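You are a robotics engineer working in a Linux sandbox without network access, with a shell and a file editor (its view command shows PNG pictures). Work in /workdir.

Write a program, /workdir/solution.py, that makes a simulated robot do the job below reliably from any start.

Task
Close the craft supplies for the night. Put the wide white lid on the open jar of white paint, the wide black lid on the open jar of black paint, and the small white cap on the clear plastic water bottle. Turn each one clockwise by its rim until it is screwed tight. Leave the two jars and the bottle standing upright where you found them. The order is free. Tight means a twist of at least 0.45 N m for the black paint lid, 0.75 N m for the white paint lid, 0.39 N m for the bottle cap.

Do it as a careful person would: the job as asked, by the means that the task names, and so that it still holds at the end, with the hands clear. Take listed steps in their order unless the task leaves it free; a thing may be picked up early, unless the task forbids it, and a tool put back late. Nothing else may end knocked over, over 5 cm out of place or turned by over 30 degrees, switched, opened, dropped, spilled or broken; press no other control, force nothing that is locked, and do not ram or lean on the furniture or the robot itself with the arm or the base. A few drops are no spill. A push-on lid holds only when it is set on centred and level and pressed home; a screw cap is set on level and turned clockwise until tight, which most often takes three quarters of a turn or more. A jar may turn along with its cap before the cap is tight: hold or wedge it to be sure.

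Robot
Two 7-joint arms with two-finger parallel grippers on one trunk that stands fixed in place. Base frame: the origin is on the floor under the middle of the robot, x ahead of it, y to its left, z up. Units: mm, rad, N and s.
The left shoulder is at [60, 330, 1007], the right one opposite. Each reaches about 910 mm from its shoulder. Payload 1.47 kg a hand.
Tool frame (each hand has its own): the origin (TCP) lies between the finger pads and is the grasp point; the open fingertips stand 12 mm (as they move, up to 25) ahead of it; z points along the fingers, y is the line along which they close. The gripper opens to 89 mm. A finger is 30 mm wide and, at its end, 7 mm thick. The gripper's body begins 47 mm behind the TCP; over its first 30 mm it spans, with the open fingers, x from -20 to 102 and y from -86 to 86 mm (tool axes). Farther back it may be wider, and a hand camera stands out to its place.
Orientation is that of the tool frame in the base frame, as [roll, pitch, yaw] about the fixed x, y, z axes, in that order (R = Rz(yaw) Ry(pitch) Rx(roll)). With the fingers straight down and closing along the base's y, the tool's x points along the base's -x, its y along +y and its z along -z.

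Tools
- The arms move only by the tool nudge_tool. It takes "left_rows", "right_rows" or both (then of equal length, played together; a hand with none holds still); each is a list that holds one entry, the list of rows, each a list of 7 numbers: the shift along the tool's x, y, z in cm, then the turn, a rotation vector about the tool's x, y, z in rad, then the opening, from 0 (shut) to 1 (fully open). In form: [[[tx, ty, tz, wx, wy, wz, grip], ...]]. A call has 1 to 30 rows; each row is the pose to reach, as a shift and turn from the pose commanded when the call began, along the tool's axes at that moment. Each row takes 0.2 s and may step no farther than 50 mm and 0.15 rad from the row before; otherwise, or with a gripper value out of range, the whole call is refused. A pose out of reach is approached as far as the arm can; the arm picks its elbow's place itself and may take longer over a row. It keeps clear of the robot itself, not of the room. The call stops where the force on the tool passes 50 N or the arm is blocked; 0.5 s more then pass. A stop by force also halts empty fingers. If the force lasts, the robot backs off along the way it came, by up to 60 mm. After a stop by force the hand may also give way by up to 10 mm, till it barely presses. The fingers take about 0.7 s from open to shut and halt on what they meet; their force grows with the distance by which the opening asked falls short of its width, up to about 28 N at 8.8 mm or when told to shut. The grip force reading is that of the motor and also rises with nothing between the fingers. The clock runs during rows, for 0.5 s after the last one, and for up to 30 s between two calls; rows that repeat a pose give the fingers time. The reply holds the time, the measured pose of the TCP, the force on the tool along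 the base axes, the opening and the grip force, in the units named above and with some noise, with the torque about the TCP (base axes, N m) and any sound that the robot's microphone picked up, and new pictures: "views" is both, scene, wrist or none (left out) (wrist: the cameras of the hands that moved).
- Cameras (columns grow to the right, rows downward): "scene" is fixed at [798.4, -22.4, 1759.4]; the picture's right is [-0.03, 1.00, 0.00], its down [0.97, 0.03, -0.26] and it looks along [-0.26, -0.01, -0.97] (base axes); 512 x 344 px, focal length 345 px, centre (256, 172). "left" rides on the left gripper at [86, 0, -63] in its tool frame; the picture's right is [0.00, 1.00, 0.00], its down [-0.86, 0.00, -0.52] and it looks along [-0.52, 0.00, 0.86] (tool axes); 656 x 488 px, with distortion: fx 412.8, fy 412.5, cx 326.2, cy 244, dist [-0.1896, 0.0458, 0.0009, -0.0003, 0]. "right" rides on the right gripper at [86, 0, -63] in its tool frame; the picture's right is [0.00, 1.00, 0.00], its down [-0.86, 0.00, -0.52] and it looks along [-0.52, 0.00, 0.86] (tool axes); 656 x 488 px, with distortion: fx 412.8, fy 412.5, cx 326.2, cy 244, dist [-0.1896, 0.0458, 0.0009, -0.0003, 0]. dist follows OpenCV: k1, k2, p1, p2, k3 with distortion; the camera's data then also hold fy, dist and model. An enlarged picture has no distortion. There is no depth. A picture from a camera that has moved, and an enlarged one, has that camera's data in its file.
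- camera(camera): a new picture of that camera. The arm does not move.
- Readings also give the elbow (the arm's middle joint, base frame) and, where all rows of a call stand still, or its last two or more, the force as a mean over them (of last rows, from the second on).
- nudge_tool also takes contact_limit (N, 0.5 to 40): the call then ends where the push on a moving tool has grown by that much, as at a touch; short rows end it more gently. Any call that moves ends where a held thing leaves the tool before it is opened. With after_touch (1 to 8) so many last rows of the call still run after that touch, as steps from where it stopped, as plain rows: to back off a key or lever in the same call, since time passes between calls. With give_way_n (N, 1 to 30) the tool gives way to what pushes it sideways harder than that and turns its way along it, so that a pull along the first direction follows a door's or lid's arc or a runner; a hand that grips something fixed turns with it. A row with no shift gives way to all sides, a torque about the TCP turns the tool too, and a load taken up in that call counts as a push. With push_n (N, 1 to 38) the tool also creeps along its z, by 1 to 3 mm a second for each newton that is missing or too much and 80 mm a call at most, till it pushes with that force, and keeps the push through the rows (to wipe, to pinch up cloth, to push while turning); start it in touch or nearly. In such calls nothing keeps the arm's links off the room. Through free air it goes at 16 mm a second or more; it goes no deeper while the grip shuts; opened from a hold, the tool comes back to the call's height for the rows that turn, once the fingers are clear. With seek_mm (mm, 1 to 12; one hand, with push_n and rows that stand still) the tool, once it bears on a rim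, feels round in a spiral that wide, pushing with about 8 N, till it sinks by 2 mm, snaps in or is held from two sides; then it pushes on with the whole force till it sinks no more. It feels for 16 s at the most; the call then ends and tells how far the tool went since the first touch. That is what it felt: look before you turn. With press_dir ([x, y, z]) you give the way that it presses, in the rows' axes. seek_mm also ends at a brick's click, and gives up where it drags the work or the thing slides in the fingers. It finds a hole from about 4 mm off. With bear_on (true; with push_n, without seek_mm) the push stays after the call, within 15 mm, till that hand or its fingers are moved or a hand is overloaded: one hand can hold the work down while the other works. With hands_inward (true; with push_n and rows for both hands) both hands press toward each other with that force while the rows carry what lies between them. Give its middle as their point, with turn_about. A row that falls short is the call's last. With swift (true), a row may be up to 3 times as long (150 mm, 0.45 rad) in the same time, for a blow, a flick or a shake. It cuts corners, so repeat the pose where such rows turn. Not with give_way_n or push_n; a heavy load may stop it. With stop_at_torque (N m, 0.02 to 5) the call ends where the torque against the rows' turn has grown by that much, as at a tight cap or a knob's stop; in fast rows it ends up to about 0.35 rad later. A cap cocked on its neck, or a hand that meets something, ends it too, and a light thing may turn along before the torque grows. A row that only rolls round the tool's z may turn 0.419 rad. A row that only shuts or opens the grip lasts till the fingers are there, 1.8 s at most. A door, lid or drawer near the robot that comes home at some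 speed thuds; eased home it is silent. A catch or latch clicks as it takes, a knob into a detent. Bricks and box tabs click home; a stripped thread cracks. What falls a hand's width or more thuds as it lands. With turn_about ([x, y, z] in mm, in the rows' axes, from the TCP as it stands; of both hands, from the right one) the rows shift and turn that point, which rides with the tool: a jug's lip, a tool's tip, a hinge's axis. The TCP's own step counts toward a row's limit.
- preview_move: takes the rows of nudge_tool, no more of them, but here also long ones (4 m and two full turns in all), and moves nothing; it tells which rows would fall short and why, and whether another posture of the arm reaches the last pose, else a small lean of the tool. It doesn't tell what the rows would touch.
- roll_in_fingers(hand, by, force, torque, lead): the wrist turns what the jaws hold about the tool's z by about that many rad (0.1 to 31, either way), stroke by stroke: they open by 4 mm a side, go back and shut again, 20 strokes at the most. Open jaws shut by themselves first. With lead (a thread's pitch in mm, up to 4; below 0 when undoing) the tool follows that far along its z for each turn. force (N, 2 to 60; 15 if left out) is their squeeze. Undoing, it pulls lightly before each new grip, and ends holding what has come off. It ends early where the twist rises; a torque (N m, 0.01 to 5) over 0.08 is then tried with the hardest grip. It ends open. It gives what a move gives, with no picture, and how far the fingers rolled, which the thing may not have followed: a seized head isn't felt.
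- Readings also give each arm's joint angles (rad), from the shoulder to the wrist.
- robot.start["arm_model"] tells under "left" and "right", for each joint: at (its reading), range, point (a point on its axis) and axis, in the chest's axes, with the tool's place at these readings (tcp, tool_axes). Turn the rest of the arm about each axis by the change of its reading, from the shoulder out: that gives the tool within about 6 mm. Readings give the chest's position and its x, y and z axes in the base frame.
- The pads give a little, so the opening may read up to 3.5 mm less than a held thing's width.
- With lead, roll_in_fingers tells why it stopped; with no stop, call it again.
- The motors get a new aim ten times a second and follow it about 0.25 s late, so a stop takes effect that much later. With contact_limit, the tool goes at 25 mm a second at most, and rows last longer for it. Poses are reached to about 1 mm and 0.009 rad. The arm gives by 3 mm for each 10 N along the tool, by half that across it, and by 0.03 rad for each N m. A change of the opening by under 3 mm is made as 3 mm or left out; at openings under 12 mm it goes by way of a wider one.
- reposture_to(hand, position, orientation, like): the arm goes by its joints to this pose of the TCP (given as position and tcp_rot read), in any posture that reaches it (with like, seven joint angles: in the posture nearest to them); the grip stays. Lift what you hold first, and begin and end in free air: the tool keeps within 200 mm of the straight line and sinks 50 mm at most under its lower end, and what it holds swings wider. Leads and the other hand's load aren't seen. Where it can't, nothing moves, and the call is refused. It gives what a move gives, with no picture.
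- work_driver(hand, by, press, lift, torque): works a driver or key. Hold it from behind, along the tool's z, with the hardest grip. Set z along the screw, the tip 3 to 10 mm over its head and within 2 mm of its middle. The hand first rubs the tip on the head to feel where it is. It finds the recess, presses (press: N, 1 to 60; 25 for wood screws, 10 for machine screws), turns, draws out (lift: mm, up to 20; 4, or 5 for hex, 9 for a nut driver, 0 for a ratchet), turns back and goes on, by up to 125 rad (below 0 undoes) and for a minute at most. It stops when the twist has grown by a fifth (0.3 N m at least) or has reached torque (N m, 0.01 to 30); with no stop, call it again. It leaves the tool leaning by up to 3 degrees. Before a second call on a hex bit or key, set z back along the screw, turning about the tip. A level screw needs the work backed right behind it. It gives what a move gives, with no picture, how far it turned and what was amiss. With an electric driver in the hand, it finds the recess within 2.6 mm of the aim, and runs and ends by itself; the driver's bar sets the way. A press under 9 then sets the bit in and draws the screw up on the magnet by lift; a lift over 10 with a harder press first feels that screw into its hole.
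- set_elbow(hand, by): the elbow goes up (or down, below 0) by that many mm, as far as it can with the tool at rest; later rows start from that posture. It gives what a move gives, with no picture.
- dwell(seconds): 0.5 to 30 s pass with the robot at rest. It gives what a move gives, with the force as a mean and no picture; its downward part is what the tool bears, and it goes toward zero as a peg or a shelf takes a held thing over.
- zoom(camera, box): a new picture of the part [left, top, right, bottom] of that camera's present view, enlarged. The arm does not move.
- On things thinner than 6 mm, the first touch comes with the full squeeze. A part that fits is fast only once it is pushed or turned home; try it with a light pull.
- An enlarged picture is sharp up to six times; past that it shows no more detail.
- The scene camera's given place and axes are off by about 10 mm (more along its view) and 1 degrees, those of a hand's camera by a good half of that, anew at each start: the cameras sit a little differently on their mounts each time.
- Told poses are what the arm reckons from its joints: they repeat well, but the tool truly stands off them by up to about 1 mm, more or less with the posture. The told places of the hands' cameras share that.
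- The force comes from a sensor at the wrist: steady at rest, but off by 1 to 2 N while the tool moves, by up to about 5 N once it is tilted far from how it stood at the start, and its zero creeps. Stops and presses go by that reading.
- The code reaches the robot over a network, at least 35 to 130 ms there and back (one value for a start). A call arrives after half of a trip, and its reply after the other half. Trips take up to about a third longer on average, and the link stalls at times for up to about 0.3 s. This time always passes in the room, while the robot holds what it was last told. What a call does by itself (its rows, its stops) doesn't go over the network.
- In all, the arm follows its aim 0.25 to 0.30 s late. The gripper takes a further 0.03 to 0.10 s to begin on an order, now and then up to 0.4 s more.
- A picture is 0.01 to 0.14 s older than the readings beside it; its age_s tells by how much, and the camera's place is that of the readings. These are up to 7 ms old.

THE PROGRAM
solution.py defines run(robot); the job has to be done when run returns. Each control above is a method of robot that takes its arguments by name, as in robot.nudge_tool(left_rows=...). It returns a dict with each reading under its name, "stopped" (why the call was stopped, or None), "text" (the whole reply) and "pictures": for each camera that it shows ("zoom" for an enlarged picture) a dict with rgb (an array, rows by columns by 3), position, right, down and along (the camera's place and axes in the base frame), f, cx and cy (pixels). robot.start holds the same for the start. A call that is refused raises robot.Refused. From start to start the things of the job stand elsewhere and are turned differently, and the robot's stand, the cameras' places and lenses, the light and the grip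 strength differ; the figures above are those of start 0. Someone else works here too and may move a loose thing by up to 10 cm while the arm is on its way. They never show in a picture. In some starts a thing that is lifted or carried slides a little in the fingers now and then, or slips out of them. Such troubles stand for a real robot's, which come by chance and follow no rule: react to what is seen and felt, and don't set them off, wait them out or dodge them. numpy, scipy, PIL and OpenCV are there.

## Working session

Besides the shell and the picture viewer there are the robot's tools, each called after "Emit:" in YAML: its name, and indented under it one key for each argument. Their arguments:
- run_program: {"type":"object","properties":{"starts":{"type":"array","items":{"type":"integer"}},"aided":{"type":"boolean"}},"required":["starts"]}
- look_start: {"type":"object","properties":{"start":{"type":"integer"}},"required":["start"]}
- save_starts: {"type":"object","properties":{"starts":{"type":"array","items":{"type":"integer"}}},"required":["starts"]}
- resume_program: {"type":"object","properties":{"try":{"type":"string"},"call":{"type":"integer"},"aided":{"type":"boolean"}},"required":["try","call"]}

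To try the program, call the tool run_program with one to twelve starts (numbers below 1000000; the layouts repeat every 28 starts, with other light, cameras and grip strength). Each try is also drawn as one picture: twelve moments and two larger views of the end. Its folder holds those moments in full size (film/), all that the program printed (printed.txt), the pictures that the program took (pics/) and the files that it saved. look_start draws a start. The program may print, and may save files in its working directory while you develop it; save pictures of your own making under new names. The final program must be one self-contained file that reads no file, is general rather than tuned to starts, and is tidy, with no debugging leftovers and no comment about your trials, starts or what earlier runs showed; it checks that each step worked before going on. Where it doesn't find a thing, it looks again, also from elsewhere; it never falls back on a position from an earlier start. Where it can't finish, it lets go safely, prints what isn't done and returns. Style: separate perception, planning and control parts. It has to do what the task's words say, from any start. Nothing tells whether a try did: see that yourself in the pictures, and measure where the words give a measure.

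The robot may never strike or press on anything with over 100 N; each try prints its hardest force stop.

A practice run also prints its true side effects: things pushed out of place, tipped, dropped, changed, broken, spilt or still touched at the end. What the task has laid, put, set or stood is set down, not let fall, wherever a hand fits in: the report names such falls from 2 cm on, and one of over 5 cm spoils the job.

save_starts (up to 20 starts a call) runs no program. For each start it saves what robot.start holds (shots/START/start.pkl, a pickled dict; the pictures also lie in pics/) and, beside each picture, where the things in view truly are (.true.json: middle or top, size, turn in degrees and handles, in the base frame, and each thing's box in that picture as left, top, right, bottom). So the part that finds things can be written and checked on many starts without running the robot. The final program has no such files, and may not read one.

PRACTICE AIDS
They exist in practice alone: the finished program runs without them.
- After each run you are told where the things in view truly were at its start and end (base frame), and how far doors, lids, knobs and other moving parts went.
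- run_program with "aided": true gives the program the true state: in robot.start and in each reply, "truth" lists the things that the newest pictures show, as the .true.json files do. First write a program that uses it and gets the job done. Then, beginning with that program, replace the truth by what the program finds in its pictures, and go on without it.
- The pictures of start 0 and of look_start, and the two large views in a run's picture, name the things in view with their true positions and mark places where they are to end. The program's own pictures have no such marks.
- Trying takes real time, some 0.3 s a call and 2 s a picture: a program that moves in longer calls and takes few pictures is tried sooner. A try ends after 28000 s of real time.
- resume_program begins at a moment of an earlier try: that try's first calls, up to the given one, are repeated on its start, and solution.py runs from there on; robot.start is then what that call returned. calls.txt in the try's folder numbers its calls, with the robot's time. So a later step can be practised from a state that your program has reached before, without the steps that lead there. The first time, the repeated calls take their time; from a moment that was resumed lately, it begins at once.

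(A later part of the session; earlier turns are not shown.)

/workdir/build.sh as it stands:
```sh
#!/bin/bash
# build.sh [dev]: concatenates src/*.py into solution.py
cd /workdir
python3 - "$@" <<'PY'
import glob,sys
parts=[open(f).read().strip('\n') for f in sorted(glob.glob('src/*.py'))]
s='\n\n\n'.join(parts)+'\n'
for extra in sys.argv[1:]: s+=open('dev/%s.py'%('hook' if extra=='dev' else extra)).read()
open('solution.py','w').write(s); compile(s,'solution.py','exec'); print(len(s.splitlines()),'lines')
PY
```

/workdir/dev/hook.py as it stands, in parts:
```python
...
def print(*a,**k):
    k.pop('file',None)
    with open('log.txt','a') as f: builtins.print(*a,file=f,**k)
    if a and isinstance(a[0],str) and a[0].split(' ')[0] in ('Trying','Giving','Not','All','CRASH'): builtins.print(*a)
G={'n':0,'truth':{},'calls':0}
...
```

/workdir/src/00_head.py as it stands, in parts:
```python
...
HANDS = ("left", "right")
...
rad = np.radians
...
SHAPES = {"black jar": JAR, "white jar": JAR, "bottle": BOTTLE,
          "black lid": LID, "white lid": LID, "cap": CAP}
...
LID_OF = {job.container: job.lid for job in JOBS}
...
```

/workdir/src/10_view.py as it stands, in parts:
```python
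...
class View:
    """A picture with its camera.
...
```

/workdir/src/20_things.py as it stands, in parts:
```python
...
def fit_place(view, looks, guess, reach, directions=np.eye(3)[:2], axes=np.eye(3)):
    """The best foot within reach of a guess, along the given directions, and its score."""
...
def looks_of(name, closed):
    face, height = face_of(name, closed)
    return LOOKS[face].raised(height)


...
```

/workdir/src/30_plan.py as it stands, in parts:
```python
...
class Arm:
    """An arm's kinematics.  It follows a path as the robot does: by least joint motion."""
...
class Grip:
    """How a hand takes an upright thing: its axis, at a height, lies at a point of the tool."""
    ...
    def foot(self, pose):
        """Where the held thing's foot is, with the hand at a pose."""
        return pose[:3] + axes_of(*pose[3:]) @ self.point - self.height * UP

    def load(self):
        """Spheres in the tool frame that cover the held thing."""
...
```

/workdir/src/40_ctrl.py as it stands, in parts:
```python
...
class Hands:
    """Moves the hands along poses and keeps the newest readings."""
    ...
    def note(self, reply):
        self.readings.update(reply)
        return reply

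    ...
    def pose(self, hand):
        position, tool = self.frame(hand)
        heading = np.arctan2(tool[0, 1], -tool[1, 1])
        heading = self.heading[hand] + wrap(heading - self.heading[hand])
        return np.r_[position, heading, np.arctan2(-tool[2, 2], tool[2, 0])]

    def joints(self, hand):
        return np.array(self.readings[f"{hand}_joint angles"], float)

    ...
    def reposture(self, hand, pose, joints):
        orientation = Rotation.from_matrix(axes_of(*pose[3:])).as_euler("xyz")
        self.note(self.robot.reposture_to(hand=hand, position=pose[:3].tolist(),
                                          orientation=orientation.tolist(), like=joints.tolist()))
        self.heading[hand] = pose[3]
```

```bash
cd /workdir && for s in 9 13 37 41; do echo == $s; grep -v -e locate -e survey runs/017_start$s/log.txt | cut -c1-150 | awk 'NR%1==0' | grep -e bottle -e jar -e Trying -e after | awk '{k=$1" "$2; c[k]++; if (c[k]<=5 || c[k]==16) print}' ; done | head -120; ls runs/017_start37; cat runs/017_start37/*.txt | grep -i -e fall -e fell -e drop | head
```

```text
== 9
after TRUE [530.0, 168.0] yaw -90.0 tilt 0 z [760.0, 773.0]
after TRUE [671.0, -128.0] yaw -90.0 tilt 0 z [860.0, 876.0]
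after TRUE [530.0, -169.0] yaw -90.0 tilt 0 z [760.0, 773.0]
  grasped bottle w 61.1 gf 28.0 F [-2.2, -1.0, 0.8] c204 t211
    bottle c207 t213 (array([0.8, 0.3, 1.3]), 0) w 61.1 27.9 [-1.5, -1.2, -2.4] [0.07, 0.07, 0.22]
    bottle c209 t215 (array([-0.1,  0.9,  1.4]), 0) w 61.1 27.7 [-1.7, -1.2, -2.6] [0.05, 0.04, 0.24]
    bottle c211 t216 (array([-0.1,  0.4,  1.3]), 1) w 61.1 27.1 [-1.5, -1.2, -2.5] [0.06, 0.05, 0.22]
    bottle c213 t217 (array([-0.7,  0.6,  0.4]), 0) w 61.1 26.9 [-1.6, -1.1, -2.4] [0.06, 0.07, 0.22]
    bottle c215 t218 (array([-0.3,  1.2,  0.5]), 0) w 61.1 27.2 [-1.4, -1.2, -2.4] [0.07, 0.08, 0.22]
    bottle c217 t220 (array([-0.1,  0.9,  0.3]), 1) w 61.1 26.4 [-1.5, -1.2, -2.4] [0.07, 0.06, 0.22]
    bottle c219 t221 (array([-0.9,  1. ,  0.8]), 0) w 61.1 26.7 [-1.4, -1.2, -2.5] [0.07, 0.06, 0.21]
    bottle c221 t222 (array([-0.8,  0.3,  0.4]), 0) w 61.1 26.9 [-1.7, -1.1, -2.5] [0.05, 0.05, 0.23]
    bottle c223 t223 (array([-0.4,  1.3,  0.9]), 0) w 61.1 26.9 [-1.3, -1.1, -2.4] [0.07, 0.07, 0.2]
    bottle c225 t224 (array([-0.7,  0.5,  0.5]), 1) w 61.1 26.6 [-1.6, -1.2, -2.4] [0.07, 0.07, 0.22]
    bottle c227 t226 (array([0. , 0.9, 0.7]), 0) w 61.1 26.3 [-1.5, -1.1, -2.5] [0.05, 0.05, 0.22]
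    bottle c229 t227 (array([-0.4,  0.7,  0.8]), 0) w 61.1 26.6 [-1.7, -1.2, -2.3] [0.07, 0.07, 0.23]
    bottle c231 t228 (array([-0.6,  0.7,  0.5]), 0) w 61.1 26.4 [-1.5, -1.4, -2.3] [0.07, 0.07, 0.24]
    bottle c233 t229 (array([-0.2,  0.6,  1. ]), 0) w 61.1 26.6 [-1.7, -1.3, -2.5] [0.06, 0.04, 0.25]
    bottle c235 t230 (array([-0.5,  0.7,  0.9]), 0) w 61.1 26.7 [-1.6, -1.2, -2.3] [0.07, 0.08, 0.23]
    bottle c237 t232 (array([-0.3,  0.9,  0.4]), 0) w 61.1 26.5 [-1.6, -1.2, -2.3] [0.07, 0.08, 0.24]
after TRUE [860.0, 73.0] yaw 52.0 tilt 0 z [760.0, 948.0]
  grasped black jar w 60.3 gf 27.9 F [0.0, -0.3, 0.2] c260 t265
    black jar c263 t267 (array([0.6, 0.8, 0.8]), 0) w 60.3 28.0 [-0.4, -0.7, -1.2] [0.11, -0.05, 0.04]
    black jar c265 t268 (array([0.3, 0.9, 0.4]), 0) w 60.3 27.9 [-0.5, -0.8, -1.2] [0.1, -0.07, 0.04]
    black jar c267 t269 (array([1. , 0.1, 0.6]), 0) w 60.3 28.2 [-0.3, -1.2, -1.2] [0.15, -0.03, 0.05]
    black jar c269 t270 (array([1. , 0.3, 0.3]), 0) w 60.3 27.9 [-0.4, -0.6, -1.0] [0.09, -0.04, 0.04]
    black jar c271 t272 (array([0.4, 1. , 0.9]), 0) w 60.3 27.6 [-0.3, -0.9, -1.3] [0.12, -0.04, 0.04]
    black jar c293 t285 (array([-0.5,  0.8, -9.7]), 6) w 60.1 26.4 [-0.3, -0.8, -1.2] [0.1, -0.04, 0.04]
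after TRUE [611.0, 41.0] yaw 167.0 tilt 0 z [760.0, 826.0]
== 13
after TRUE [479.0, 219.0] yaw -90.0 tilt 0 z [760.0, 773.0]
after TRUE [620.0, -81.0] yaw -90.0 tilt 0 z [859.0, 875.0]
after TRUE [480.0, -120.0] yaw -90.0 tilt 0 z [760.0, 773.0]
  grasped bottle w 61.2 gf 27.4 F [1.3, 1.6, 2.6] c204 t219
    bottle c207 t222 (array([  0.3,  -0.1, -14.9]), 0) w 61.2 27.8 [1.4, 1.6, 3.1] [0.05, 0.14, -0.35]
    bottle c209 t224 (array([  0. ,   0.5, -14.6]), 0) w 61.2 27.6 [-1.6, 1.9, 5.7] [-0.06, 0.19, -0.33]
    bottle c211 t225 (array([  0.6,   0.1, -14.9]), 1) w 61.2 27.4 [4.5, 0.5, 6.4] [-0.19, -0.12, -0.24]
    bottle c213 t226 (array([ -0.7,   0.5, -15.1]), 1) w 61.2 27.5 [-3.2, 3.0, 10.8] [-0.04, 0.27, -0.35]
    bottle c215 t228 (array([ -0.1,   0.3, -14.9]), 1) w 61.2 27.6 [6.4, 0.5, 10.7] [-0.22, -0.26, -0.28]
    bottle c217 t229 (array([  0.2,   0.7, -16. ]), 1) w 61.2 27.5 [-4.7, 3.1, 15.7] [-0.04, 0.31, -0.3]
    bottle c219 t230 (array([  0.6,   0.4, -14.9]), 1) w 61.2 27.5 [7.6, -0.4, 14.5] [-0.29, -0.34, -0.27]
    bottle c221 t232 (array([ -0.4,   0.8, -16. ]), 2) w 61.2 27.9 [-4.9, 2.9, 20.8] [-0.17, 0.17, -0.37]
    bottle c223 t233 (array([ -0. ,   0.1, -14.6]), 1) w 61.2 27.2 [8.5, -0.7, 18.7] [-0.26, -0.39, -0.26]
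    bottle c225 t234 (array([ -0.6,   0.3, -15.8]), 2) w 61.6 28.2 [-5.8, 3.2, 24.3] [-0.15, 0.23, -0.35]
    bottle c227 t235 (array([ -0. ,   0.3, -14.2]), 0) w 61.2 27.5 [8.3, 0.3, 23.2] [-0.21, -0.35, -0.29]
    bottle c229 t237 (array([ -0.3,   0.1, -15.6]), 2) w 61.2 27.7 [-6.0, 3.6, 28.0] [-0.15, 0.11, -0.33]
    bottle c231 t238 (array([ -0.3,   1. , -13.9]), 1) w 61.2 27.5 [9.3, -0.2, 25.9] [-0.23, -0.42, -0.24]
    bottle c233 t239 (array([ -0.9,   0.9, -14.9]), 1) w 61.2 27.5 [-6.1, 4.3, 30.4] [-0.11, 0.06, -0.3]
    bottle c235 t241 (array([  0.3,   0.1, -13.4]), 1) w 61.2 27.1 [9.0, 0.7, 27.4] [-0.21, -0.33, -0.26]
    bottle c237 t242 (array([ -0.9,   1. , -14.1]), 1) w 61.2 28.1 [-5.7, 4.9, 31.3] [0.01, -0.03, -0.23]
after TRUE [803.0, 156.0] yaw -63.0 tilt 0 z [760.0, 948.0]
  grasped black jar w 61.6 gf 28.1 F [0.8, 0.3, -0.4] c260 t271
    black jar c263 t274 (array([-0.2, -0.5,  0.5]), 0) w 61.6 28.3 [0.8, 0.3, -2.0] [-0.05, 0.09, -0.02]
    black jar c265 t275 (array([-0. ,  0.2,  0.6]), 0) w 61.6 28.1 [0.5, 0.4, -1.7] [-0.06, 0.05, -0.02]
    black jar c267 t276 (array([0.1, 0.1, 0.8]), 0) w 61.6 27.5 [0.7, 0.1, -2.0] [-0.02, 0.08, -0.01]
    black jar c269 t278 (array([-0.2,  0.6,  0.4]), 0) w 61.6 27.9 [0.4, 0.1, -1.7] [-0.03, 0.05, -0.02]
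    black jar c271 t279 (array([-0.2, -0.3,  0.3]), 0) w 61.6 28.0 [0.5, 0.3, -1.6] [-0.04, 0.07, -0.02]
    black jar c293 t293 (array([0.2, 0.4, 0.3]), 0) w 61.6 27.8 [0.7, 0.4, -1.8] [-0.07, 0.08, -0.03]
after TRUE [387.0, 136.0] yaw -66.0 tilt 0 z [760.0, 826.0]
== 37
after TRUE [532.0, 168.0] yaw -97.0 tilt 0 z [760.0, 773.0]
after TRUE [670.0, -129.0] yaw -92.0 tilt 2 z [861.0, 879.0]
Trying the right hand was stopped: stopped in row 3 (right hand): the held thing left the tool; the commanded pose is now the measured one c158 t179
after TRUE [524.0, -125.0] yaw -82.0 tilt 0 z [760.0, 773.0]
  grasped bottle w 61.2 gf 27.9 F [-1.6, 4.4, -2.6] c180 t209
    bottle c183 t212 (array([ -0.2,   1.9, -13.5]), 0) w 61.2 27.8 [-0.3, 3.9, -3.2] [-0.29, -0.36, -0.41]
    bottle c185 t214 (array([ -0.6,   1.8, -13.3]), 0) w 61.2 27.3 [-1.9, 3.4, -3.0] [-0.33, -0.3, -0.4]
    bottle c187 t215 (array([ -0.6,   1.7, -13.4]), 0) w 61.2 27.5 [-0.2, 4.6, -2.8] [-0.3, -0.39, -0.4]
    bottle c189 t216 (array([ -0.8,   1.4, -13.4]), 0) w 61.2 27.5 [-2.2, 3.9, -2.7] [-0.34, -0.29, -0.42]
    bottle c191 t218 (array([ -0.7,   1.2, -13.5]), 0) w 61.2 27.4 [0.1, 4.0, -2.8] [-0.32, -0.41, -0.38]
    bottle c193 t219 (array([ -1.1,   1.1, -13.4]), 0) w 61.2 27.5 [-1.9, 4.0, -2.8] [-0.31, -0.31, -0.4]
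    bottle c195 t221 (array([ -0.8,   1.9, -13.2]), 0) w 61.2 27.4 [-0.6, 5.0, -2.6] [-0.27, -0.37, -0.42]
    bottle c197 t222 (array([ -0.1,   2.1, -13.5]), 0) w 61.2 28.8 [-2.1, 3.8, -2.7] [-0.33, -0.27, -0.42]
    bottle c199 t224 (array([ -0.1,   1.2, -13.6]), 0) w 61.2 27.8 [-0.1, 4.8, -2.7] [-0.28, -0.4, -0.42]
    bottle c201 t225 (array([ -0.9,   1.7, -13.1]), 0) w 61.2 27.5 [-2.0, 4.2, -3.0] [-0.35, -0.27, -0.41]
    bottle c203 t227 (array([ -0.6,   1.4, -13.2]), 0) w 61.2 27.3 [-0.4, 3.6, -2.7] [-0.32, -0.37, -0.38]
    bottle c205 t228 (array([ -1. ,   1.4, -13.2]), 0) w 61.2 27.5 [-2.2, 4.8, -2.2] [-0.26, -0.33, -0.38]
    bottle c207 t230 (array([ -0.1,   1.2, -13.7]), 0) w 61.2 27.2 [-1.0, 4.4, -4.4] [-0.24, -0.34, -0.4]
    bottle c209 t231 (array([ -0.8,   1.2, -13.3]), 0) w 61.2 28.3 [-1.4, 4.1, -5.4] [-0.28, -0.33, -0.35]
    bottle c211 t232 (array([ -1. ,   1.7, -13.3]), 0) w 61.2 27.4 [-1.1, 4.1, -4.6] [-0.3, -0.32, -0.4]
    bottle c213 t234 (array([ -0. ,   1.4, -13.3]), 0) w 61.2 27.8 [-1.2, 4.1, -6.0] [-0.3, -0.36, -0.4]
after TRUE [859.0, 73.0] yaw 52.0 tilt 0 z [760.0, 948.0]
  grasped black jar w 60.3 gf 28.3 F [0.2, 0.7, -0.9] c236 t267
    black jar c239 t269 (array([-0.4,  0.4,  3. ]), 1) w 60.3 27.4 [0.1, 0.8, -2.4] [-0.12, -0.01, -0.04]
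    black jar c241 t271 (array([-0.6,  0.3,  2.1]), 0) w 60.3 28.1 [0.1, 0.6, -2.3] [-0.1, -0.03, -0.02]
    black jar c243 t272 (array([-0.2, -0.2,  2.3]), 0) w 60.3 27.6 [0.2, 0.7, -2.3] [-0.11, 0.0, -0.03]
    black jar c245 t274 (array([-0.8, -0.1,  2.3]), 0) w 60.3 27.5 [0.0, 0.8, -2.5] [-0.14, -0.04, -0.03]
    black jar c247 t275 (array([-0.6, -0.5,  1.9]), 0) w 60.3 27.4 [0.2, 0.7, -2.4] [-0.12, 0.0, -0.03]
    black jar c269 t291 (array([-1. ,  0.5,  2.3]), 0) w 60.3 27.2 [0.2, 0.6, -2.2] [-0.1, -0.01, -0.02]
after TRUE [609.0, 43.0] yaw 164.0 tilt 0 z [760.0, 826.0]
== 41
after TRUE [481.0, 219.0] yaw -93.0 tilt 0 z [760.0, 773.0]
after TRUE [620.0, -80.0] yaw -88.0 tilt 0 z [860.0, 876.0]
after TRUE [481.0, -120.0] yaw -90.0 tilt 0 z [760.0, 773.0]
  grasped bottle w 61.5 gf 27.1 F [-0.2, 0.0, 0.5] c220 t221
    bottle c223 t224 (array([ -0.3,   0.5, -14.5]), 0) w 61.2 27.9 [0.5, -0.3, 0.2] [0.0, 0.03, 0.12]
    bottle c225 t225 (array([ -0.1,   0.6, -14.7]), 0) w 61.2 28.3 [-2.0, -0.6, 3.0] [-0.11, 0.14, 0.08]
    bottle c227 t227 (array([  0.6,   0.5, -14.7]), 1) w 61.2 28.3 [2.1, -0.7, 3.3] [-0.11, -0.1, 0.16]
    bottle c229 t228 (array([  0.1,   0.5, -14.6]), 1) w 61.2 27.9 [-3.7, -0.2, 6.2] [-0.02, 0.17, 0.13]
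    bottle c231 t229 (array([  0.1,   0.6, -14.5]), 0) w 61.2 27.7 [2.6, -0.6, 5.8] [-0.04, -0.07, 0.11]
    bottle c233 t231 (array([ -0.3,   0.7, -14.3]), 1) w 61.2 27.4 [-4.0, 0.4, 7.8] [-0.04, 0.21, 0.1]
    bottle c235 t232 (array([  0.5,   0.6, -14.4]), 0) w 61.2 27.2 [3.6, -1.0, 6.6] [-0.14, -0.19, 0.14]
    bottle c237 t233 (array([ -0. ,   0.4, -14.7]), 1) w 61.2 28.0 [-4.8, 0.0, 10.0] [-0.09, 0.22, 0.11]
    bottle c239 t235 (array([  0.3,   0.9, -14.6]), 0) w 61.2 28.3 [4.0, -1.3, 7.9] [-0.17, -0.17, 0.11]
    bottle c241 t236 (array([ -0.1,   0.4, -14.8]), 1) w 61.2 28.2 [-4.9, 0.2, 11.1] [-0.07, 0.25, 0.08]
    bottle c243 t237 (array([  0.8,   0.7, -14.4]), 1) w 61.2 27.7 [3.6, -1.4, 10.6] [-0.13, -0.15, 0.12]
    bottle c245 t239 (array([ -0.5,   0.4, -14.5]), 1) w 61.2 28.0 [-5.4, 0.8, 12.3] [-0.03, 0.22, 0.09]
    bottle c247 t240 (array([  0.6,   0.7, -14.4]), 1) w 61.2 27.2 [5.0, -1.2, 11.4] [-0.08, -0.27, 0.13]
    bottle c249 t241 (array([ -0.5,   0.3, -15.9]), 1) w 61.5 27.4 [-5.3, 0.4, 14.5] [-0.02, 0.17, 0.12]
    bottle c251 t242 (array([  0.6,   0.7, -14. ]), 0) w 61.2 27.4 [3.5, -0.7, 12.4] [-0.13, -0.09, 0.11]
    bottle c253 t244 (array([ -0.1,   0.5, -15.5]), 1) w 61.5 28.1 [-6.1, 0.6, 15.5] [-0.03, 0.23, 0.11]
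after TRUE [807.0, 154.0] yaw -60.0 tilt 0 z [760.0, 948.0]
  grasped black jar w 61.5 gf 27.6 F [0.3, -0.3, 0.3] c280 t274
    black jar c283 t276 (array([-0.1,  0.5,  0.1]), 0) w 61.5 27.6 [0.3, -0.2, -1.2] [0.02, 0.04, 0.0]
    black jar c285 t278 (array([-0. ,  0.4,  0.3]), 0) w 61.5 28.2 [0.2, -0.2, -0.9] [0.02, 0.06, 0.0]
    black jar c287 t279 (array([-0.8, -0.2,  0.9]), 0) w 61.5 27.8 [0.0, -0.2, -1.0] [0.03, 0.02, 0.0]
    black jar c289 t280 (array([ 0.3,  0.4, -0.2]), 0) w 61.5 27.6 [0.0, -0.3, -1.1] [0.04, 0.02, 0.01]
    black jar c291 t281 (array([0.1, 0.8, 0.1]), 0) w 61.5 28.1 [0.4, -0.3, -1.1] [0.04, 0.07, -0.01]
    black jar c313 t296 (array([0.1, 0.6, 0.8]), 0) w 61.5 28.2 [0.3, -0.4, -1.1] [0.04, 0.06, 0.0]
01_survey.pkl
02_survey.pkl
03_survey.pkl
04_lost.pkl
05_survey.pkl
06_survey.pkl
calls.txt
film
film.png
log.txt
pics
printed.txt
solution.py
```

```bash
cd /workdir && cat runs/016_start9/log.txt | cut -c1-260 | tail -28; cat runs/016_start13/log.txt | cut -c1-260 | grep -v locate | tail -40
```

```text
== carry bottle right t10 [41.8 41.8] to [540. -80.] lift 12 3 tallest 50.0 plan 0.1s
  locate bottle moved [ 0.2 -0.1 -0.5] err [ 0.   0.  -0.4] score 0.49
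  locate bottle moved [0.2 0.3 0. ] err [ 0.3  0.3 -0.4] score 0.42
  grasped bottle w 59.5 gf 28.4 F [-0.7, -3.9, -2.3] c208 t327
  carried [540.3 -81.  771.4] TRUE [540.0, -81.0] yaw 55.0 tilt 0 z [771.0, 959.0]
  set down [540.5 -81.2 760.3] c214 t340
survey {'black jar': ([609.0, 43.0], 0.6), 'white jar': ([493.0, 276.0], 0.5), 'bottle': ([540.0, -82.0], 1.1), 'cap': ([670.0, -130.0], 0.2)} c223 t354
== close bottle hold left -70 t10 lean 20 stroke [ -30. -110.] pick -42 tallest 50.0 plan 0.1s
  locate bottle moved [ 1.6  1.7 -0.9] err [ 1.6  0.6 -0.8] score 0.47
  locate bottle moved [-0.8 -1.   0.2] err [ 0.8 -0.4 -0.6] score 0.42
  grasped bottle w 61.1 gf 27.4 F [-0.9, -1.7, 0.4] c230 t368
  locate cap moved [0.3 1.  0.9] err [0.1 0.9 1.1] score 0.39
  locate cap moved [-0.1  0.4  0.1] err [-0.   1.3  1.2] score 0.28
  grasped cap w 31.2 gf 27.7 F [0.6, 0.3, 0.8] c236 t378
  held cap (array([-3.7, -0. ,  2. ]), 'pitch -4.0') expect [539.7 -82.8 975.5] TRUE [540.0, -83.0] yaw -78.0 tilt 0 z [975.0, 991.0] c240 t384
  SETON cap pecks 3 vs seen [ 1.5 -0.9] score 0.20 vs holder [-0.9 -0.2] z by pick -9.6 miss z -0.2 c249 t397
  strokes [(-0.01, 3.2, 0), (0.06, 3.4, 0), (0.02, 3.1, 0), (-0.2, 1.6, 1)]
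  TIGHTEN True needed 0.39 zero 0.03 0.27 0.29 0.32 0.37 0.41 0.41 0.43 0.47 0.49 0.55 F [-0.3, 0.2, 1.2] c278 t449
survey {'black jar': ([609.0, 43.0], 0.6), 'white jar': ([493.0, 276.0], 0.4), 'bottle': ([540.0, -82.0], 1.1)} c292 t469
== bring_back bottle left t30 [-40.7 -40.7] to [859.3  74.3] lift 12 3 tallest 50.0 plan 2.4s
  locate bottle moved [ 1.1  0.7 -2.4] err [ 0.7 -0.3 -2.2] score 0.34
  locate bottle moved [-0.  -0.4 -0.5] err [ 0.7 -0.7 -2.7] score 0.36
  grasped bottle w 61.1 gf 28.3 F [-0.7, -1.5, 0.6] c298 t483
  carried [859.5  73.5 776.3] TRUE [850.0, 78.0] yaw 66.0 tilt 27 z [755.0, 954.0]
  set down [859.1  72.4 776.2] c304 t498
survey {'black jar': ([609.0, 43.0], 0.6), 'white jar': ([493.0, 276.0], 0.5), 'bottle': ([803.0, 95.0], 0.9)} c313 t512
All three lids are screwed tight.
END c313 t512 real 534
  TIGHTEN True needed 0.45 zero -0.00 0.24 0.25 0.34 0.35 0.42 0.45 0.51 0.56 0.57 F [-0.8, -1.7, -0.9] c96 t152
survey {'black jar': ([387.0, 136.0], 0.6), 'white jar': ([720.0, 29.0], 1.7), 'bottle': ([810.0, 153.0], 1.6), 'white lid': ([480.0, 220.0], 0.4), 'cap': ([620.0, -81.0], 0.7)} c111 t175
== carry white jar left t70 [-24.6 -24.6] to [540.  40.] lift 12 2 tallest 50.0 plan 1.4s
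  grasped white jar w 60.4 gf 27.6 F [0.2, 0.8, -0.1] c117 t190
  carried [540.2  39.7 772.4] TRUE [540.0, 40.0] yaw 21.0 tilt 2 z [767.0, 836.0]
  set down [540.4  39.3 765.2] c122 t199
survey {'black jar': ([387.0, 136.0], 0.6), 'white jar': ([540.0, 39.0], 1.0), 'bottle': ([810.0, 153.0], 1.6), 'white lid': ([480.0, 220.0], 0.3), 'cap': ([620.0, -81.0], 0.8)} c131 t209
== close white jar hold right 70 t23 lean 20 stroke [87.5 52.5] pick 90 tallest 50.0 plan 0.1s
  grasped white jar w 60.4 gf 28.2 F [0.1, -0.2, -1.3] c137 t221
  grasped white lid w 60.0 gf 27.6 F [0.0, 0.2, -0.4] c143 t230
  held white lid (array([ 0.8,  0. , -5.9]), 'pitch -1.0') expect [539.6  39.2 855.8] TRUE [540.0, 41.0] yaw -93.0 tilt 2 z [859.0, 875.0] c146 t235
  SETON white lid pecks 1 vs seen [-0.2 -0.4] score 0.48 vs holder [ 0.  -0.1] z by pick -4.9  c149 t241
  strokes [(0.03, 3.4, 0), (0.09, 3.0, 0), (0.04, 3.1, 0), (0.07, 3.2, 0), (0.09, 3.5, 0), (0.07, 3.6, 0), (0.07, 3.6, 0), (0.12, 2.6, 0), (-0.3, -0.2, 1)]
  TIGHTEN True needed 0.75 zero 0.02 0.37 0.46 0.51 0.61 0.69 0.75 0.83 0.89 0.94 1.02 F [2.9, -1.1, -0.6] c198 t328
survey {'black jar': ([387.0, 136.0], 0.6), 'white jar': ([542.0, 39.0], 0.5), 'bottle': ([810.0, 153.0], 1.6), 'cap': ([620.0, -81.0], 0.8)} c212 t349
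== bring_back white jar left t70 [-31.2 -31.3] to [721.   29.2] lift 12 2 tallest 50.0 plan 0.2s
  grasped white jar w 61.2 gf 27.7 F [0.3, 0.2, -0.6] c218 t360
  carried [721.   29.9 773.9] TRUE [715.0, 34.0] yaw 24.0 tilt 0 z [760.0, 826.0]
  set down [721.1  30.  773.9] c223 t368
survey {'black jar': ([387.0, 136.0], 0.6), 'white jar': ([714.0, 34.0], 1.5), 'bottle': ([810.0, 153.0], 1.5), 'cap': ([620.0, -81.0], 0.7)} c232 t379
== carry bottle left t10 [-13.3  36.7] to [540.  40.] lift 40 3 tallest 50.0 plan 13.0s
  grasped bottle w 59.7 gf 27.6 F [1.2, 1.4, 3.0] c238 t403
  carried [540.2  40.3 799.8] TRUE [541.0, 41.0] yaw -9.0 tilt 0 z [769.0, 957.0]
  set down [540.5  40.6 791.2] c244 t418
survey {'black jar': ([387.0, 136.0], 0.6), 'white jar': ([714.0, 34.0], 1.5), 'bottle': ([542.0, 42.0], 1.3), 'cap': ([620.0, -81.0], 0.8)} c253 t432
== close bottle hold left -70 t10 lean 20 stroke [ -30. -110.] pick -36 tallest 50.0 plan 0.1s
  grasped bottle w 61.2 gf 27.5 F [-1.0, 1.7, 0.4] c259 t444
  grasped cap w 31.2 gf 28.0 F [0.4, -0.3, -0.9] c265 t454
  held cap (array([ 2.9,  0. , -3.1]), 'pitch 4.0') expect [543.2  42.5 977.6] TRUE [542.0, 43.0] yaw -84.0 tilt 1 z [977.0, 994.0] c269 t460
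  SETON cap pecks 2 vs seen [1.2 1.5] score 0.16 vs holder [ 1.2 -0.6] z by pick -9.5 miss z -0.1 c275 t471
  strokes [(0.04, -0.1, 0), (0.03, -1.2, 0), (0.05, 1.7, 0), (-0.22, -1.1, 1)]
  TIGHTEN True needed 0.39 zero 0.00 0.28 0.29 0.36 0.38 0.42 0.46 0.46 0.50 0.48 F [1.1, 0.9, -1.2] c303 t524
survey {'black jar': ([387.0, 136.0], 0.6), 'white jar': ([714.0, 34.0], 1.5), 'bottle': ([542.0, 42.0], 1.5)} c317 t544
== bring_back bottle left t10 [ 29.1 -11. ] to [809.8 154.2] lift 40 3 tallest 50.0 plan 7.6s
  grasped bottle w 60.8 gf 27.3 F [1.2, 1.6, 1.5] c323 t564
  carried [809.7 154.1 801.6] TRUE [810.0, 154.0] yaw -50.0 tilt 0 z [802.0, 990.0]
  set down [810.8 154.  760. ] c329 t581
survey {'black jar': ([387.0, 136.0], 0.6), 'white jar': ([714.0, 34.0], 1.5), 'bottle': ([812.0, 153.0], 1.3)} c338 t592
All three lids are screwed tight.
END c338 t592 real 603
```

```bash
cd /workdir && tail -8 runs/016_start6/calls.txt | cut -c1-250; cat runs/016_start6/log.txt | cut -c1-200 | head -8; ls runs/016_start6 runs/016_start6/film
```

```text
102 162.9 s nudge_tool
103 165.2 s nudge_tool
104 167.6 s nudge_tool
105 168.5 s reposture_to
106 170.0 s nudge_tool
107 171.4 s nudge_tool
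108 174.3 s nudge_tool
109 180.3 s nudge_tool
calibrated table 759.5 [ 3.4 12.7 -2.8] [-1.1 -2.6 12.6] c28 t35
survey {'black jar': ([392.0, -279.0], 2.2), 'white jar': ([751.0, -38.0], 1.0), 'bottle': ([546.0, -95.0], 2.9), 'black lid': ([479.0, -221.0], 1.4), 'white lid': ([480.0, 119.0], 1.1), 'cap': ([619.
== close black jar hold left -40 t23 lean 20 stroke [-22.5 -57.5] pick -15 tallest 50.0 plan 0.4s
  locate black jar moved [1.7 1.1 0. ] err [-0.  -0.2 -0.5] score 0.56
  locate black jar moved [ 0.4 -0.3  0.1] err [ 0.4 -0.6 -0.4] score 0.53
  grasped black jar w 61.6 gf 26.3 F [-0.2, 0.3, -0.1] c39 t60
  locate black lid moved [-0.6 -0.1 -0.9] err [-1.5 -1.1 -1.4] score 0.53
  locate black lid moved [-0.2  0.4 -0.2] err [-1.8 -0.7 -1.6] score 0.53
runs/016_start6:
01_survey.pkl
02_taken.pkl
03_hover.pkl
calls.txt
film
film.png
log.txt
pics
printed.txt
solution.py

runs/016_start6/film:
00_0s.png
01_14s.png
02_33s.png
03_49s.png
04_60s.png
05_78s.png
06_90s.png
07_110s.png
08_125s.png
09_140s.png
10_165s.png
11_180s.png
```

View /workdir/runs/016_start6/film.png

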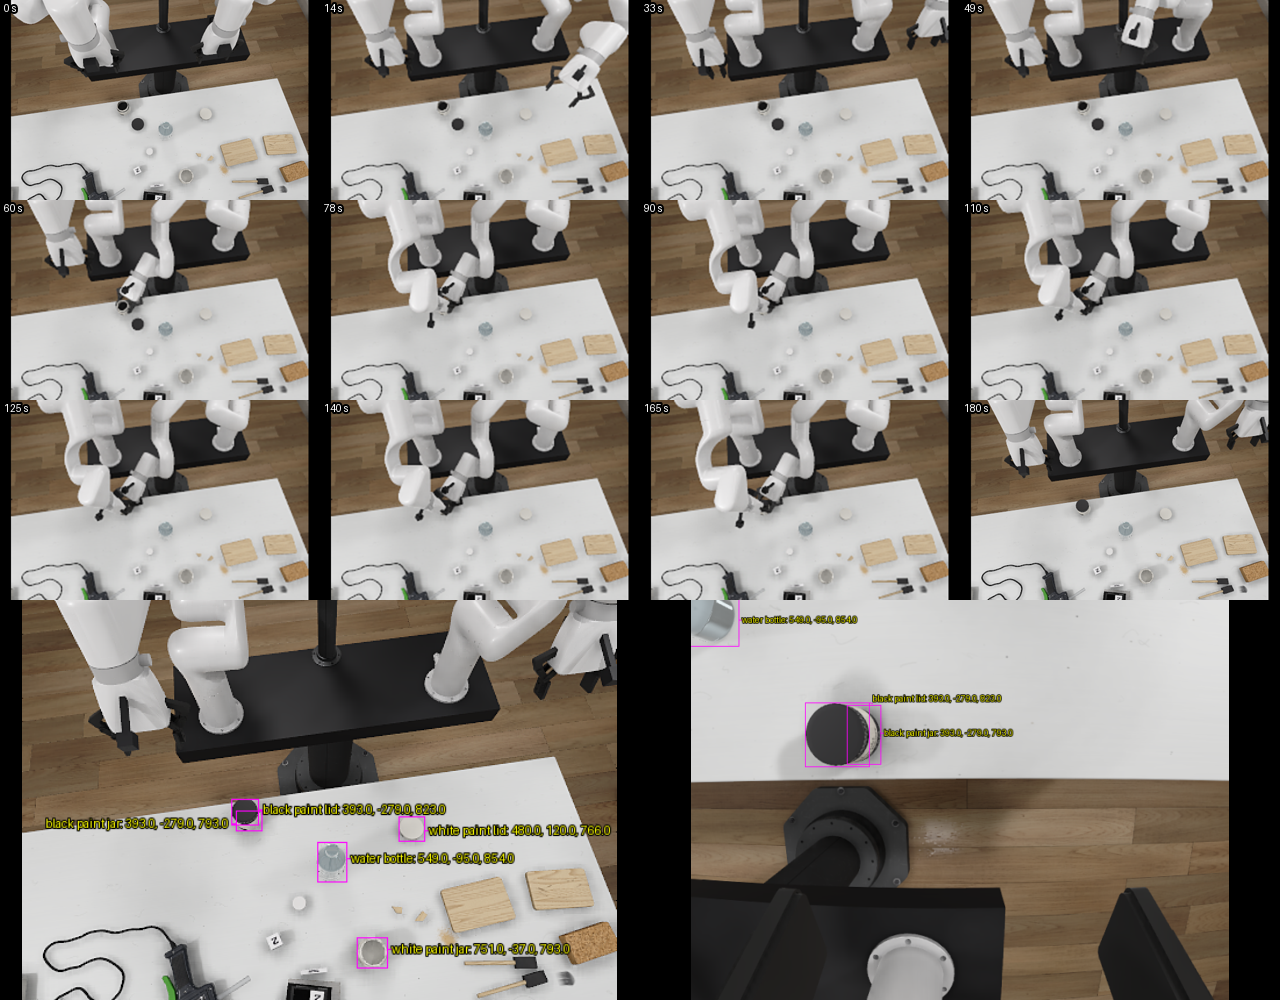

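```bash
cd /workdir && cat > dev/x2.py <<'EOF'

def _run(robot):
    np.set_printoptions(precision=2)
    H=Hands(robot); G['H']=H
    for h in HANDS: builtins.print(h,H.joints(h),H.pose(h),H.readings[h+'_elbow'])
    if 'arm_model' in robot.start: builtins.print('has model')
    hj=np.array(HJ)
    builtins.print('home',hj)
    home=np.r_[330,400,1077,0,rad(70)]
    for by in (100,100,-100):
        try:
            H.reposture('left',H.pose('left'),hj); builtins.print('ok',H.joints('left')); break
        except robot.Refused as e: builtins.print('refused',e)
        r=H.note(robot.set_elbow(hand='left',by=by)); builtins.print(by,H.joints('left'),H.readings['left_elbow'],r['text'][:200])
EOF
./build.sh >/dev/null; python3 - <<'EOF'
import pickle,sys,numpy as np
sys.path.insert(0,'/workdir'); import solution as S
st=pickle.load(open('/workdir/shots/6/start.pkl','rb'))
for h in S.HANDS:
    a=S.Arm(st,h); print(a.home,a.home_joints.round(2),a.limits.round(2).tolist())
open('/workdir/dev/x2.py','a').write('\nHJ=%s\n'%S.Arm(st,'left').home_joints.tolist())
EOF
./build.sh dev x2
```

```text
[ 330.166       400.088      1077.1           0.            1.22173048] [-0.08 -1.01 -0.16  2.58 -0.08  1.23 -0.17] [[-3.05, 3.05], [-2.02, 2.06], [-3.05, 3.05], [-0.05, 3.16], [-3.05, 3.05], [-1.66, 3.11], [-3.05, 3.05]]
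[ 330.034      -399.912      1077.1           0.            1.22173048] [-0.08 -1.01 -0.16  2.58 -0.08  1.23 -0.17] [[-3.05, 3.05], [-2.02, 2.06], [-3.05, 3.05], [-0.05, 3.16], [-3.05, 3.05], [-1.66, 3.11], [-3.05, 3.05]]
1630 lines
```

Emit:
resume_program:
  try: "016_start6"
  call: 109

```text
start 6: the program ran to its end; ended at 191 s after 5 calls; force stops 0; side effects: none; picture: runs/018_start6/film.png
truly, at the start (base frame, mm): white paint jar middle [751.0, -37.0, 793.0], turned 3.0 degrees; black paint jar middle [394.0, -278.0, 793.0], turned -38.0 degrees; water bottle middle [549.0, -95.0, 854.0], turned -44.0 degrees; white paint lid middle [480.0, 120.0, 766.0], turned -90.0 degrees; black paint lid middle [480.0, -220.0, 766.0], turned -90.0 degrees
truly, at the end (base frame, mm): white paint jar middle [751.0, -37.0, 793.0], turned 3.0 degrees; black paint jar middle [393.0, -279.0, 793.0], turned -39.0 degrees; water bottle middle [549.0, -95.0, 854.0], turned -44.0 degrees; black paint lid middle [393.0, -279.0, 823.0], turned 5.0 degrees; white paint lid middle [480.0, 120.0, 766.0], turned -90.0 degrees
truly, parts that move: loaded glue stick slides from 0 (shut) to 126 (open) mm: 0 at the start, 0 to 0 on the way, 0 at the end; glue gun trigger turns from 0 (shut) to 17 (open) degrees: -0 at the start, -0 to -0 on the way, -0 at the end
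left [-1.87  0.94  2.46  2.22  2.37 -1.46 -2.39] [ 329.4   400.4  1076.3     0.      1.22] [29.0, 544.1, 1212.0]
right [-0.08 -1.01 -0.16  2.58 -0.08  1.23 -0.17] [ 330.2  -399.6  1077.2    -0.      1.22] [-161.0, -321.1, 1206.0]
has model
home [-0.08 -1.01 -0.16  2.58 -0.08  1.23 -0.17]
refused it found no way there; nothing moved
100 [-2.57  0.58  2.63  2.14  2.82 -1.18 -2.98] [-29.1, 418.2, 1277.1] time_s: 182.0
left_position: [329.5, 399.9, 1076.8]
left_tcp_rot: [3.138, -0.349, 0.005]
left_ft_force: [-0.3, -0.3, 0.0]
left_wrist_torque: [0.03, -0.04, 0.01]
left_width: 88.8
left_grip_force: 0.0
l
refused it found no way there; nothing moved
100 [-2.57  0.58  2.63  2.14  2.81 -1.18 -2.98] [-30.0, 418.0, 1276.9] time_s: 183.0
left_position: [329.3, 400.1, 1076.8]
left_tcp_rot: [3.138, -0.348, 0.005]
left_ft_force: [-0.3, -0.2, 0.0]
left_wrist_torque: [0.02, -0.04, 0.0]
left_width: 88.8
left_grip_force: 0.0
le
ok [-0.08 -1.01 -0.16  2.58 -0.07  1.23 -0.18]
```

```bash
cd /workdir && ./build.sh >/dev/null && cat > tmp/h1.py <<'EOF'
import pickle,glob,sys,numpy as np
sys.path.insert(0,'/workdir'); import solution as S
np.set_printoptions(precision=1,suppress=True,linewidth=200)
for f in sorted(glob.glob('/workdir/runs/01[56]*/*_carried.pkl')):
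    d=pickle.load(open(f,'rb')); n=d['name']; v=S.View(d['pic'],d['errors'][d['hand']])
    g=S.Grip(S.SHAPES[n],d['grip'][0],d['grip'][1],d['grip'][2],88,90); foot=g.foot(d['pose'])
    t=d['truth'].get(n); lid=d['truth'].get(S.LID_OF[n]); closed=[n] if lid and t and abs(lid['centre'][0]-t['centre'][0])<8 and abs(lid['centre'][1]-t['centre'][1])<8 else []
    L=S.looks_of(n,closed)
    drops=np.arange(0,42,4.); sc=[S.fit_place(v,L,foot-dz*S.UP,2.0)[1] for dz in drops]
    print(f.split('/')[-2][4:],n,'closed' if closed else 'open','t%.0f'%np.degrees(g.tilt),'true dz %.0f'%(t['foot_top_z'][0]-foot[2]) if t else None,'best',drops[np.argmax(sc)],(100*np.array(sc)).astype(int))
EOF
python3 tmp/h1.py
```

```text
start0 black jar open t70 true dz -0 best 0.0 [31 15 16 19 15 17 13 10  9  9  8]
start0 black jar closed t70 true dz 1 best 4.0 [22 26 21 19 23 19 18 17 14 19 20]
start0 bottle open t10 true dz 2 best 0.0 [22 11  8  6  7  6  7  7  6  5  4]
start0 bottle closed t30 true dz 1 best 4.0 [11 15 14 11 10  8  7  2  3  3  3]
start1 bottle open t10 true dz 0 best 0.0 [22  9  4  4  3  3  4  3  3  2  1]
start1 bottle closed t10 true dz 2 best 0.0 [19 15  5  4  3  4  4  4  4  3  3]
start2 white jar open t90 true dz -1 best 0.0 [10  3  4  9  9  9  7  9  7  5  7]
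start2 white jar closed t90 true dz 1 best 12.0 [17 15  8 24 18 14 12 18 18 15 17]
start2 bottle open t10 true dz 0 best 0.0 [17 12  5  5  5  4  3  3  2  2  2]
start2 bottle closed t10 true dz 3 best 4.0 [17 18  6  4  4  4  3  3  3  2  3]
start4 black jar open t90 true dz -2 best 12.0 [17  7  5 19 10  8  6  6  6  5  5]
start4 black jar closed t90 true dz -2 best 20.0 [13 15  8  8 16 17  9  7  7 10 10]
start4 white jar open t50 true dz -1 best 0.0 [34 18 12 12 13 13 13 10  9  8  9]
start4 white jar closed t50 true dz 0 best 0.0 [30 20 17  8  7  7  6  1  2  2  2]
start10 bottle open t10 true dz 0 best 0.0 [23 15  9  6  6  6  6  8  7  6  5]
start10 bottle closed t10 true dz 1 best 0.0 [27 11  8  6  7  6  6  8  8  7  5]
start11 black jar open t50 true dz 1 best 0.0 [57 29 23 20 21 27 15 13  9  9  9]
start11 black jar closed t90 true dz 1 best 20.0 [11 18  8  9 18 19  5  5  3  5  6]
start11 white jar open t90 true dz 1 best 0.0 [12  4  5  7  9  6  6  6  5  3  5]
start11 white jar closed t90 true dz 1 best 12.0 [15 13 12 19 13  8  9 11 11  9  7]
start12 black jar open t90 true dz -1 best 0.0 [19  6  7 19 10  8  6  5  5  6  5]
start12 black jar closed t90 true dz -1 best 4.0 [12 19  7  9 19  6  5  5  4  4  7]
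start12 bottle open t10 true dz 1 best 0.0 [24 12  7  6  8  6  6  7  6  6  6]
start12 bottle closed t30 true dz 1 best 4.0 [21 22 19 14 11 11 10 10 10  9  8]
start13 white jar open t70 true dz -5 best 4.0 [16 19  9 12  9 11 11 11 11 14  8]
start13 white jar closed t70 true dz -14 best 16.0 [14 17 18 16 18 14 14 16 16 17 16]
start13 bottle open t10 true dz -31 best 36.0 [ 7  7 12 17  9  8  9 19 25 33 15]
start13 bottle closed t10 true dz 0 best 0.0 [20 12  8  5  5  6  7  6  6  6  5]
start14 black jar open t90 true dz 0 best 12.0 [16  7  5 19 11  9  5  5  6  6  4]
start14 black jar closed t90 true dz -0 best 16.0 [13 15  6  9 16  8  5  4  5  9  9]
start16 white jar open t90 true dz 0 best 0.0 [16  7  5 11  9  8  5  6  4  5  3]
start16 white jar closed t90 true dz 3 best 8.0 [18 14 21 20 13 10 10 13 11 11  9]
start16 bottle open t10 true dz 1 best 0.0 [18 16  7  6  7  6  7  8  8  6  5]
start16 bottle closed t10 true dz 1 best 0.0 [18 15  8  8  7  6  7  9  8  8  6]
start5 bottle open t10 true dz 1 best 0.0 [26 13  8  6  7  7  7  6  6  6  5]
start5 bottle closed t10 true dz -0 best 0.0 [18 15  8  6  6  6  9  8  7  6  5]
start7 bottle open t10 true dz -0 best 0.0 [22 12  6  6  6  7 10  8  8  8  8]
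start7 bottle closed t10 true dz -0 best 0.0 [24 14  8  6  6  6  9  8  8  8  7]
start8 bottle open t10 true dz 1 best 0.0 [25 12 10  6  5  5  4  6  5  5  4]
start8 bottle closed t10 true dz 1 best 4.0 [20 21  9  5  5  6  6  7  7  6  6]
start9 bottle open t10 true dz -0 best 4.0 [16 21  9  5  5  5  4  4  3  4  2]
start9 bottle open t30 true dz -21 best 24.0 [11  9  9  8 12 17 22 21 20 11 10]
```

```bash
cd /workdir && grep -h SETON runs/01[56]*/log.txt | sed 's/SETON//; s/ c[0-9]* t[0-9]*//' | sort | awk '{print}' | cut -c1-120
```

```text
   black lid pecks 1 vs seen [ 0.6 -2.1] score 0.30 vs holder [-0.4  0.1] z by pick -6.7 
   black lid pecks 1 vs seen [-0.8  1.1] score 0.31 vs holder [ 0.2 -0.5] z by pick -6.9 
   black lid pecks 2 vs seen [-0.1 -0.5] score 0.31 vs holder [-0.6  0.3] z by pick -6.7 miss z -0.5
   black lid pecks 2 vs seen [-0.5 -1.7] score 0.26 vs holder [-1.1 -0.5] z by pick -6.4 miss z -0.2
   black lid pecks 2 vs seen [-0.7  0.2] score 0.47 vs holder [-0.2  0.4] z by pick -7.3 miss z -1.0
   black lid pecks 21 vs seen [-0.5 -0.5] score 0.25 vs holder [-3.5  0.2] z by pick -6.4 miss z -0.2
   black lid pecks 29 vs seen [-0.6 -1. ] score 0.32 vs holder [-2.2 -3.1] z by pick -6.7 miss z 0.0
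   black lid pecks 3 vs seen [-0.7  1.2] score 0.31 vs holder [-1.5 -0.3] z by pick -6.7 miss z -0.2
   black lid pecks 4 vs seen [0.6 1.3] score 0.30 vs holder [-1.5  0.2] z by pick -6.6 miss z -0.1
   black lid pecks 6 vs seen [-0.  -0.9] score 0.26 vs holder [-1.4  0.2] z by pick -6.4 miss z -0.0
   black lid pecks 7 vs seen [0.4 1.6] score 0.30 vs holder [-0.1 -1.9] z by pick -6.7 miss z 0.3
   black lid pecks 9 vs seen [0.1 2.5] score 0.25 vs holder [-1.5  1.6] z by pick -6.3 miss z 0.1
   cap pecks 1 vs seen [ 1.  -1.2] score 0.18 vs holder [-0.1 -0.1] z by pick -9.4 
   cap pecks 1 vs seen [-0.8  0.1] score 0.17 vs holder [ 0.3 -0.8] z by pick -9.9 
   cap pecks 10 vs seen [ 0.3 -0.7] score 0.17 vs holder [-1.6 -1.5] z by pick -9.5 miss z -0.0
   cap pecks 2 vs seen [1.2 1.5] score 0.16 vs holder [ 1.2 -0.6] z by pick -9.5 miss z -0.1
   cap pecks 3 vs seen [ 1.5 -0.9] score 0.20 vs holder [-0.9 -0.2] z by pick -9.6 miss z -0.2
   cap pecks 3 vs seen [0.5 0. ] score 0.17 vs holder [-1.  -0.5] z by pick -9.5 miss z -0.0
   cap pecks 5 vs seen [ 0.2 -0.5] score 0.19 vs holder [-2.   0.7] z by pick -9.7 miss z -0.1
   cap pecks 6 vs seen [0.4 2.8] score 0.21 vs holder [-2.4  1.2] z by pick -9.5 miss z 0.5
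   cap pecks 8 vs seen [-0.4 -1.9] score 0.19 vs holder [-2.7 -0.7] z by pick -9.5 miss z 0.1
   cap pecks 9 vs seen [ 0.7 -0.7] score 0.16 vs holder [-2.   1.3] z by pick -9.2 miss z 0.0
   cap pecks 9 vs seen [-0.2 -1.7] score 0.22 vs holder [-1.8 -1.3] z by pick -9.6 miss z -0.2
   white lid pecks 1 vs seen [ 0.3 -0.1] score 0.27 vs holder [-0.5 -0.1] z by pick -6.6 
   white lid pecks 1 vs seen [-0.2 -0.4] score 0.48 vs holder [ 0.  -0.1] z by pick -4.9 
   white lid pecks 1 vs seen [-0.6 -0.2] score 0.36 vs holder [ 0.5 -0.5] z by pick -7.7 
   white lid pecks 1 vs seen [-0.7  0.6] score 0.32 vs holder [0.1 0.2] z by pick -6.5 
   white lid pecks 1 vs seen [-1.3  0.7] score 0.28 vs holder [-0.3 -0.1] z by pick -6.5 
   white lid pecks 1 vs seen [0.3 0.1] score 0.30 vs holder [-0.3  0.4] z by pick -6.7 
   white lid pecks 2 vs seen [1.6 0.6] score 0.29 vs holder [ 1.3 -0.4] z by pick -4.7 miss z -0.4
   white lid pecks 3 vs seen [-1.  -0.1] score 0.25 vs holder [0.7 0.5] z by pick -6.7 miss z -0.2
   white lid pecks 4 vs seen [0.8 1.5] score 0.19 vs holder [-1.   1.3] z by pick -6.3 miss z -0.0
   white lid pecks 5 vs seen [-0.1 -0.2] score 0.30 vs holder [1.  0.7] z by pick -6.5 miss z -0.1
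   white lid pecks 9 vs seen [0.9 0.4] score 0.35 vs holder [ 1.9 -0.5] z by pick -6.4 miss z 0.0
```

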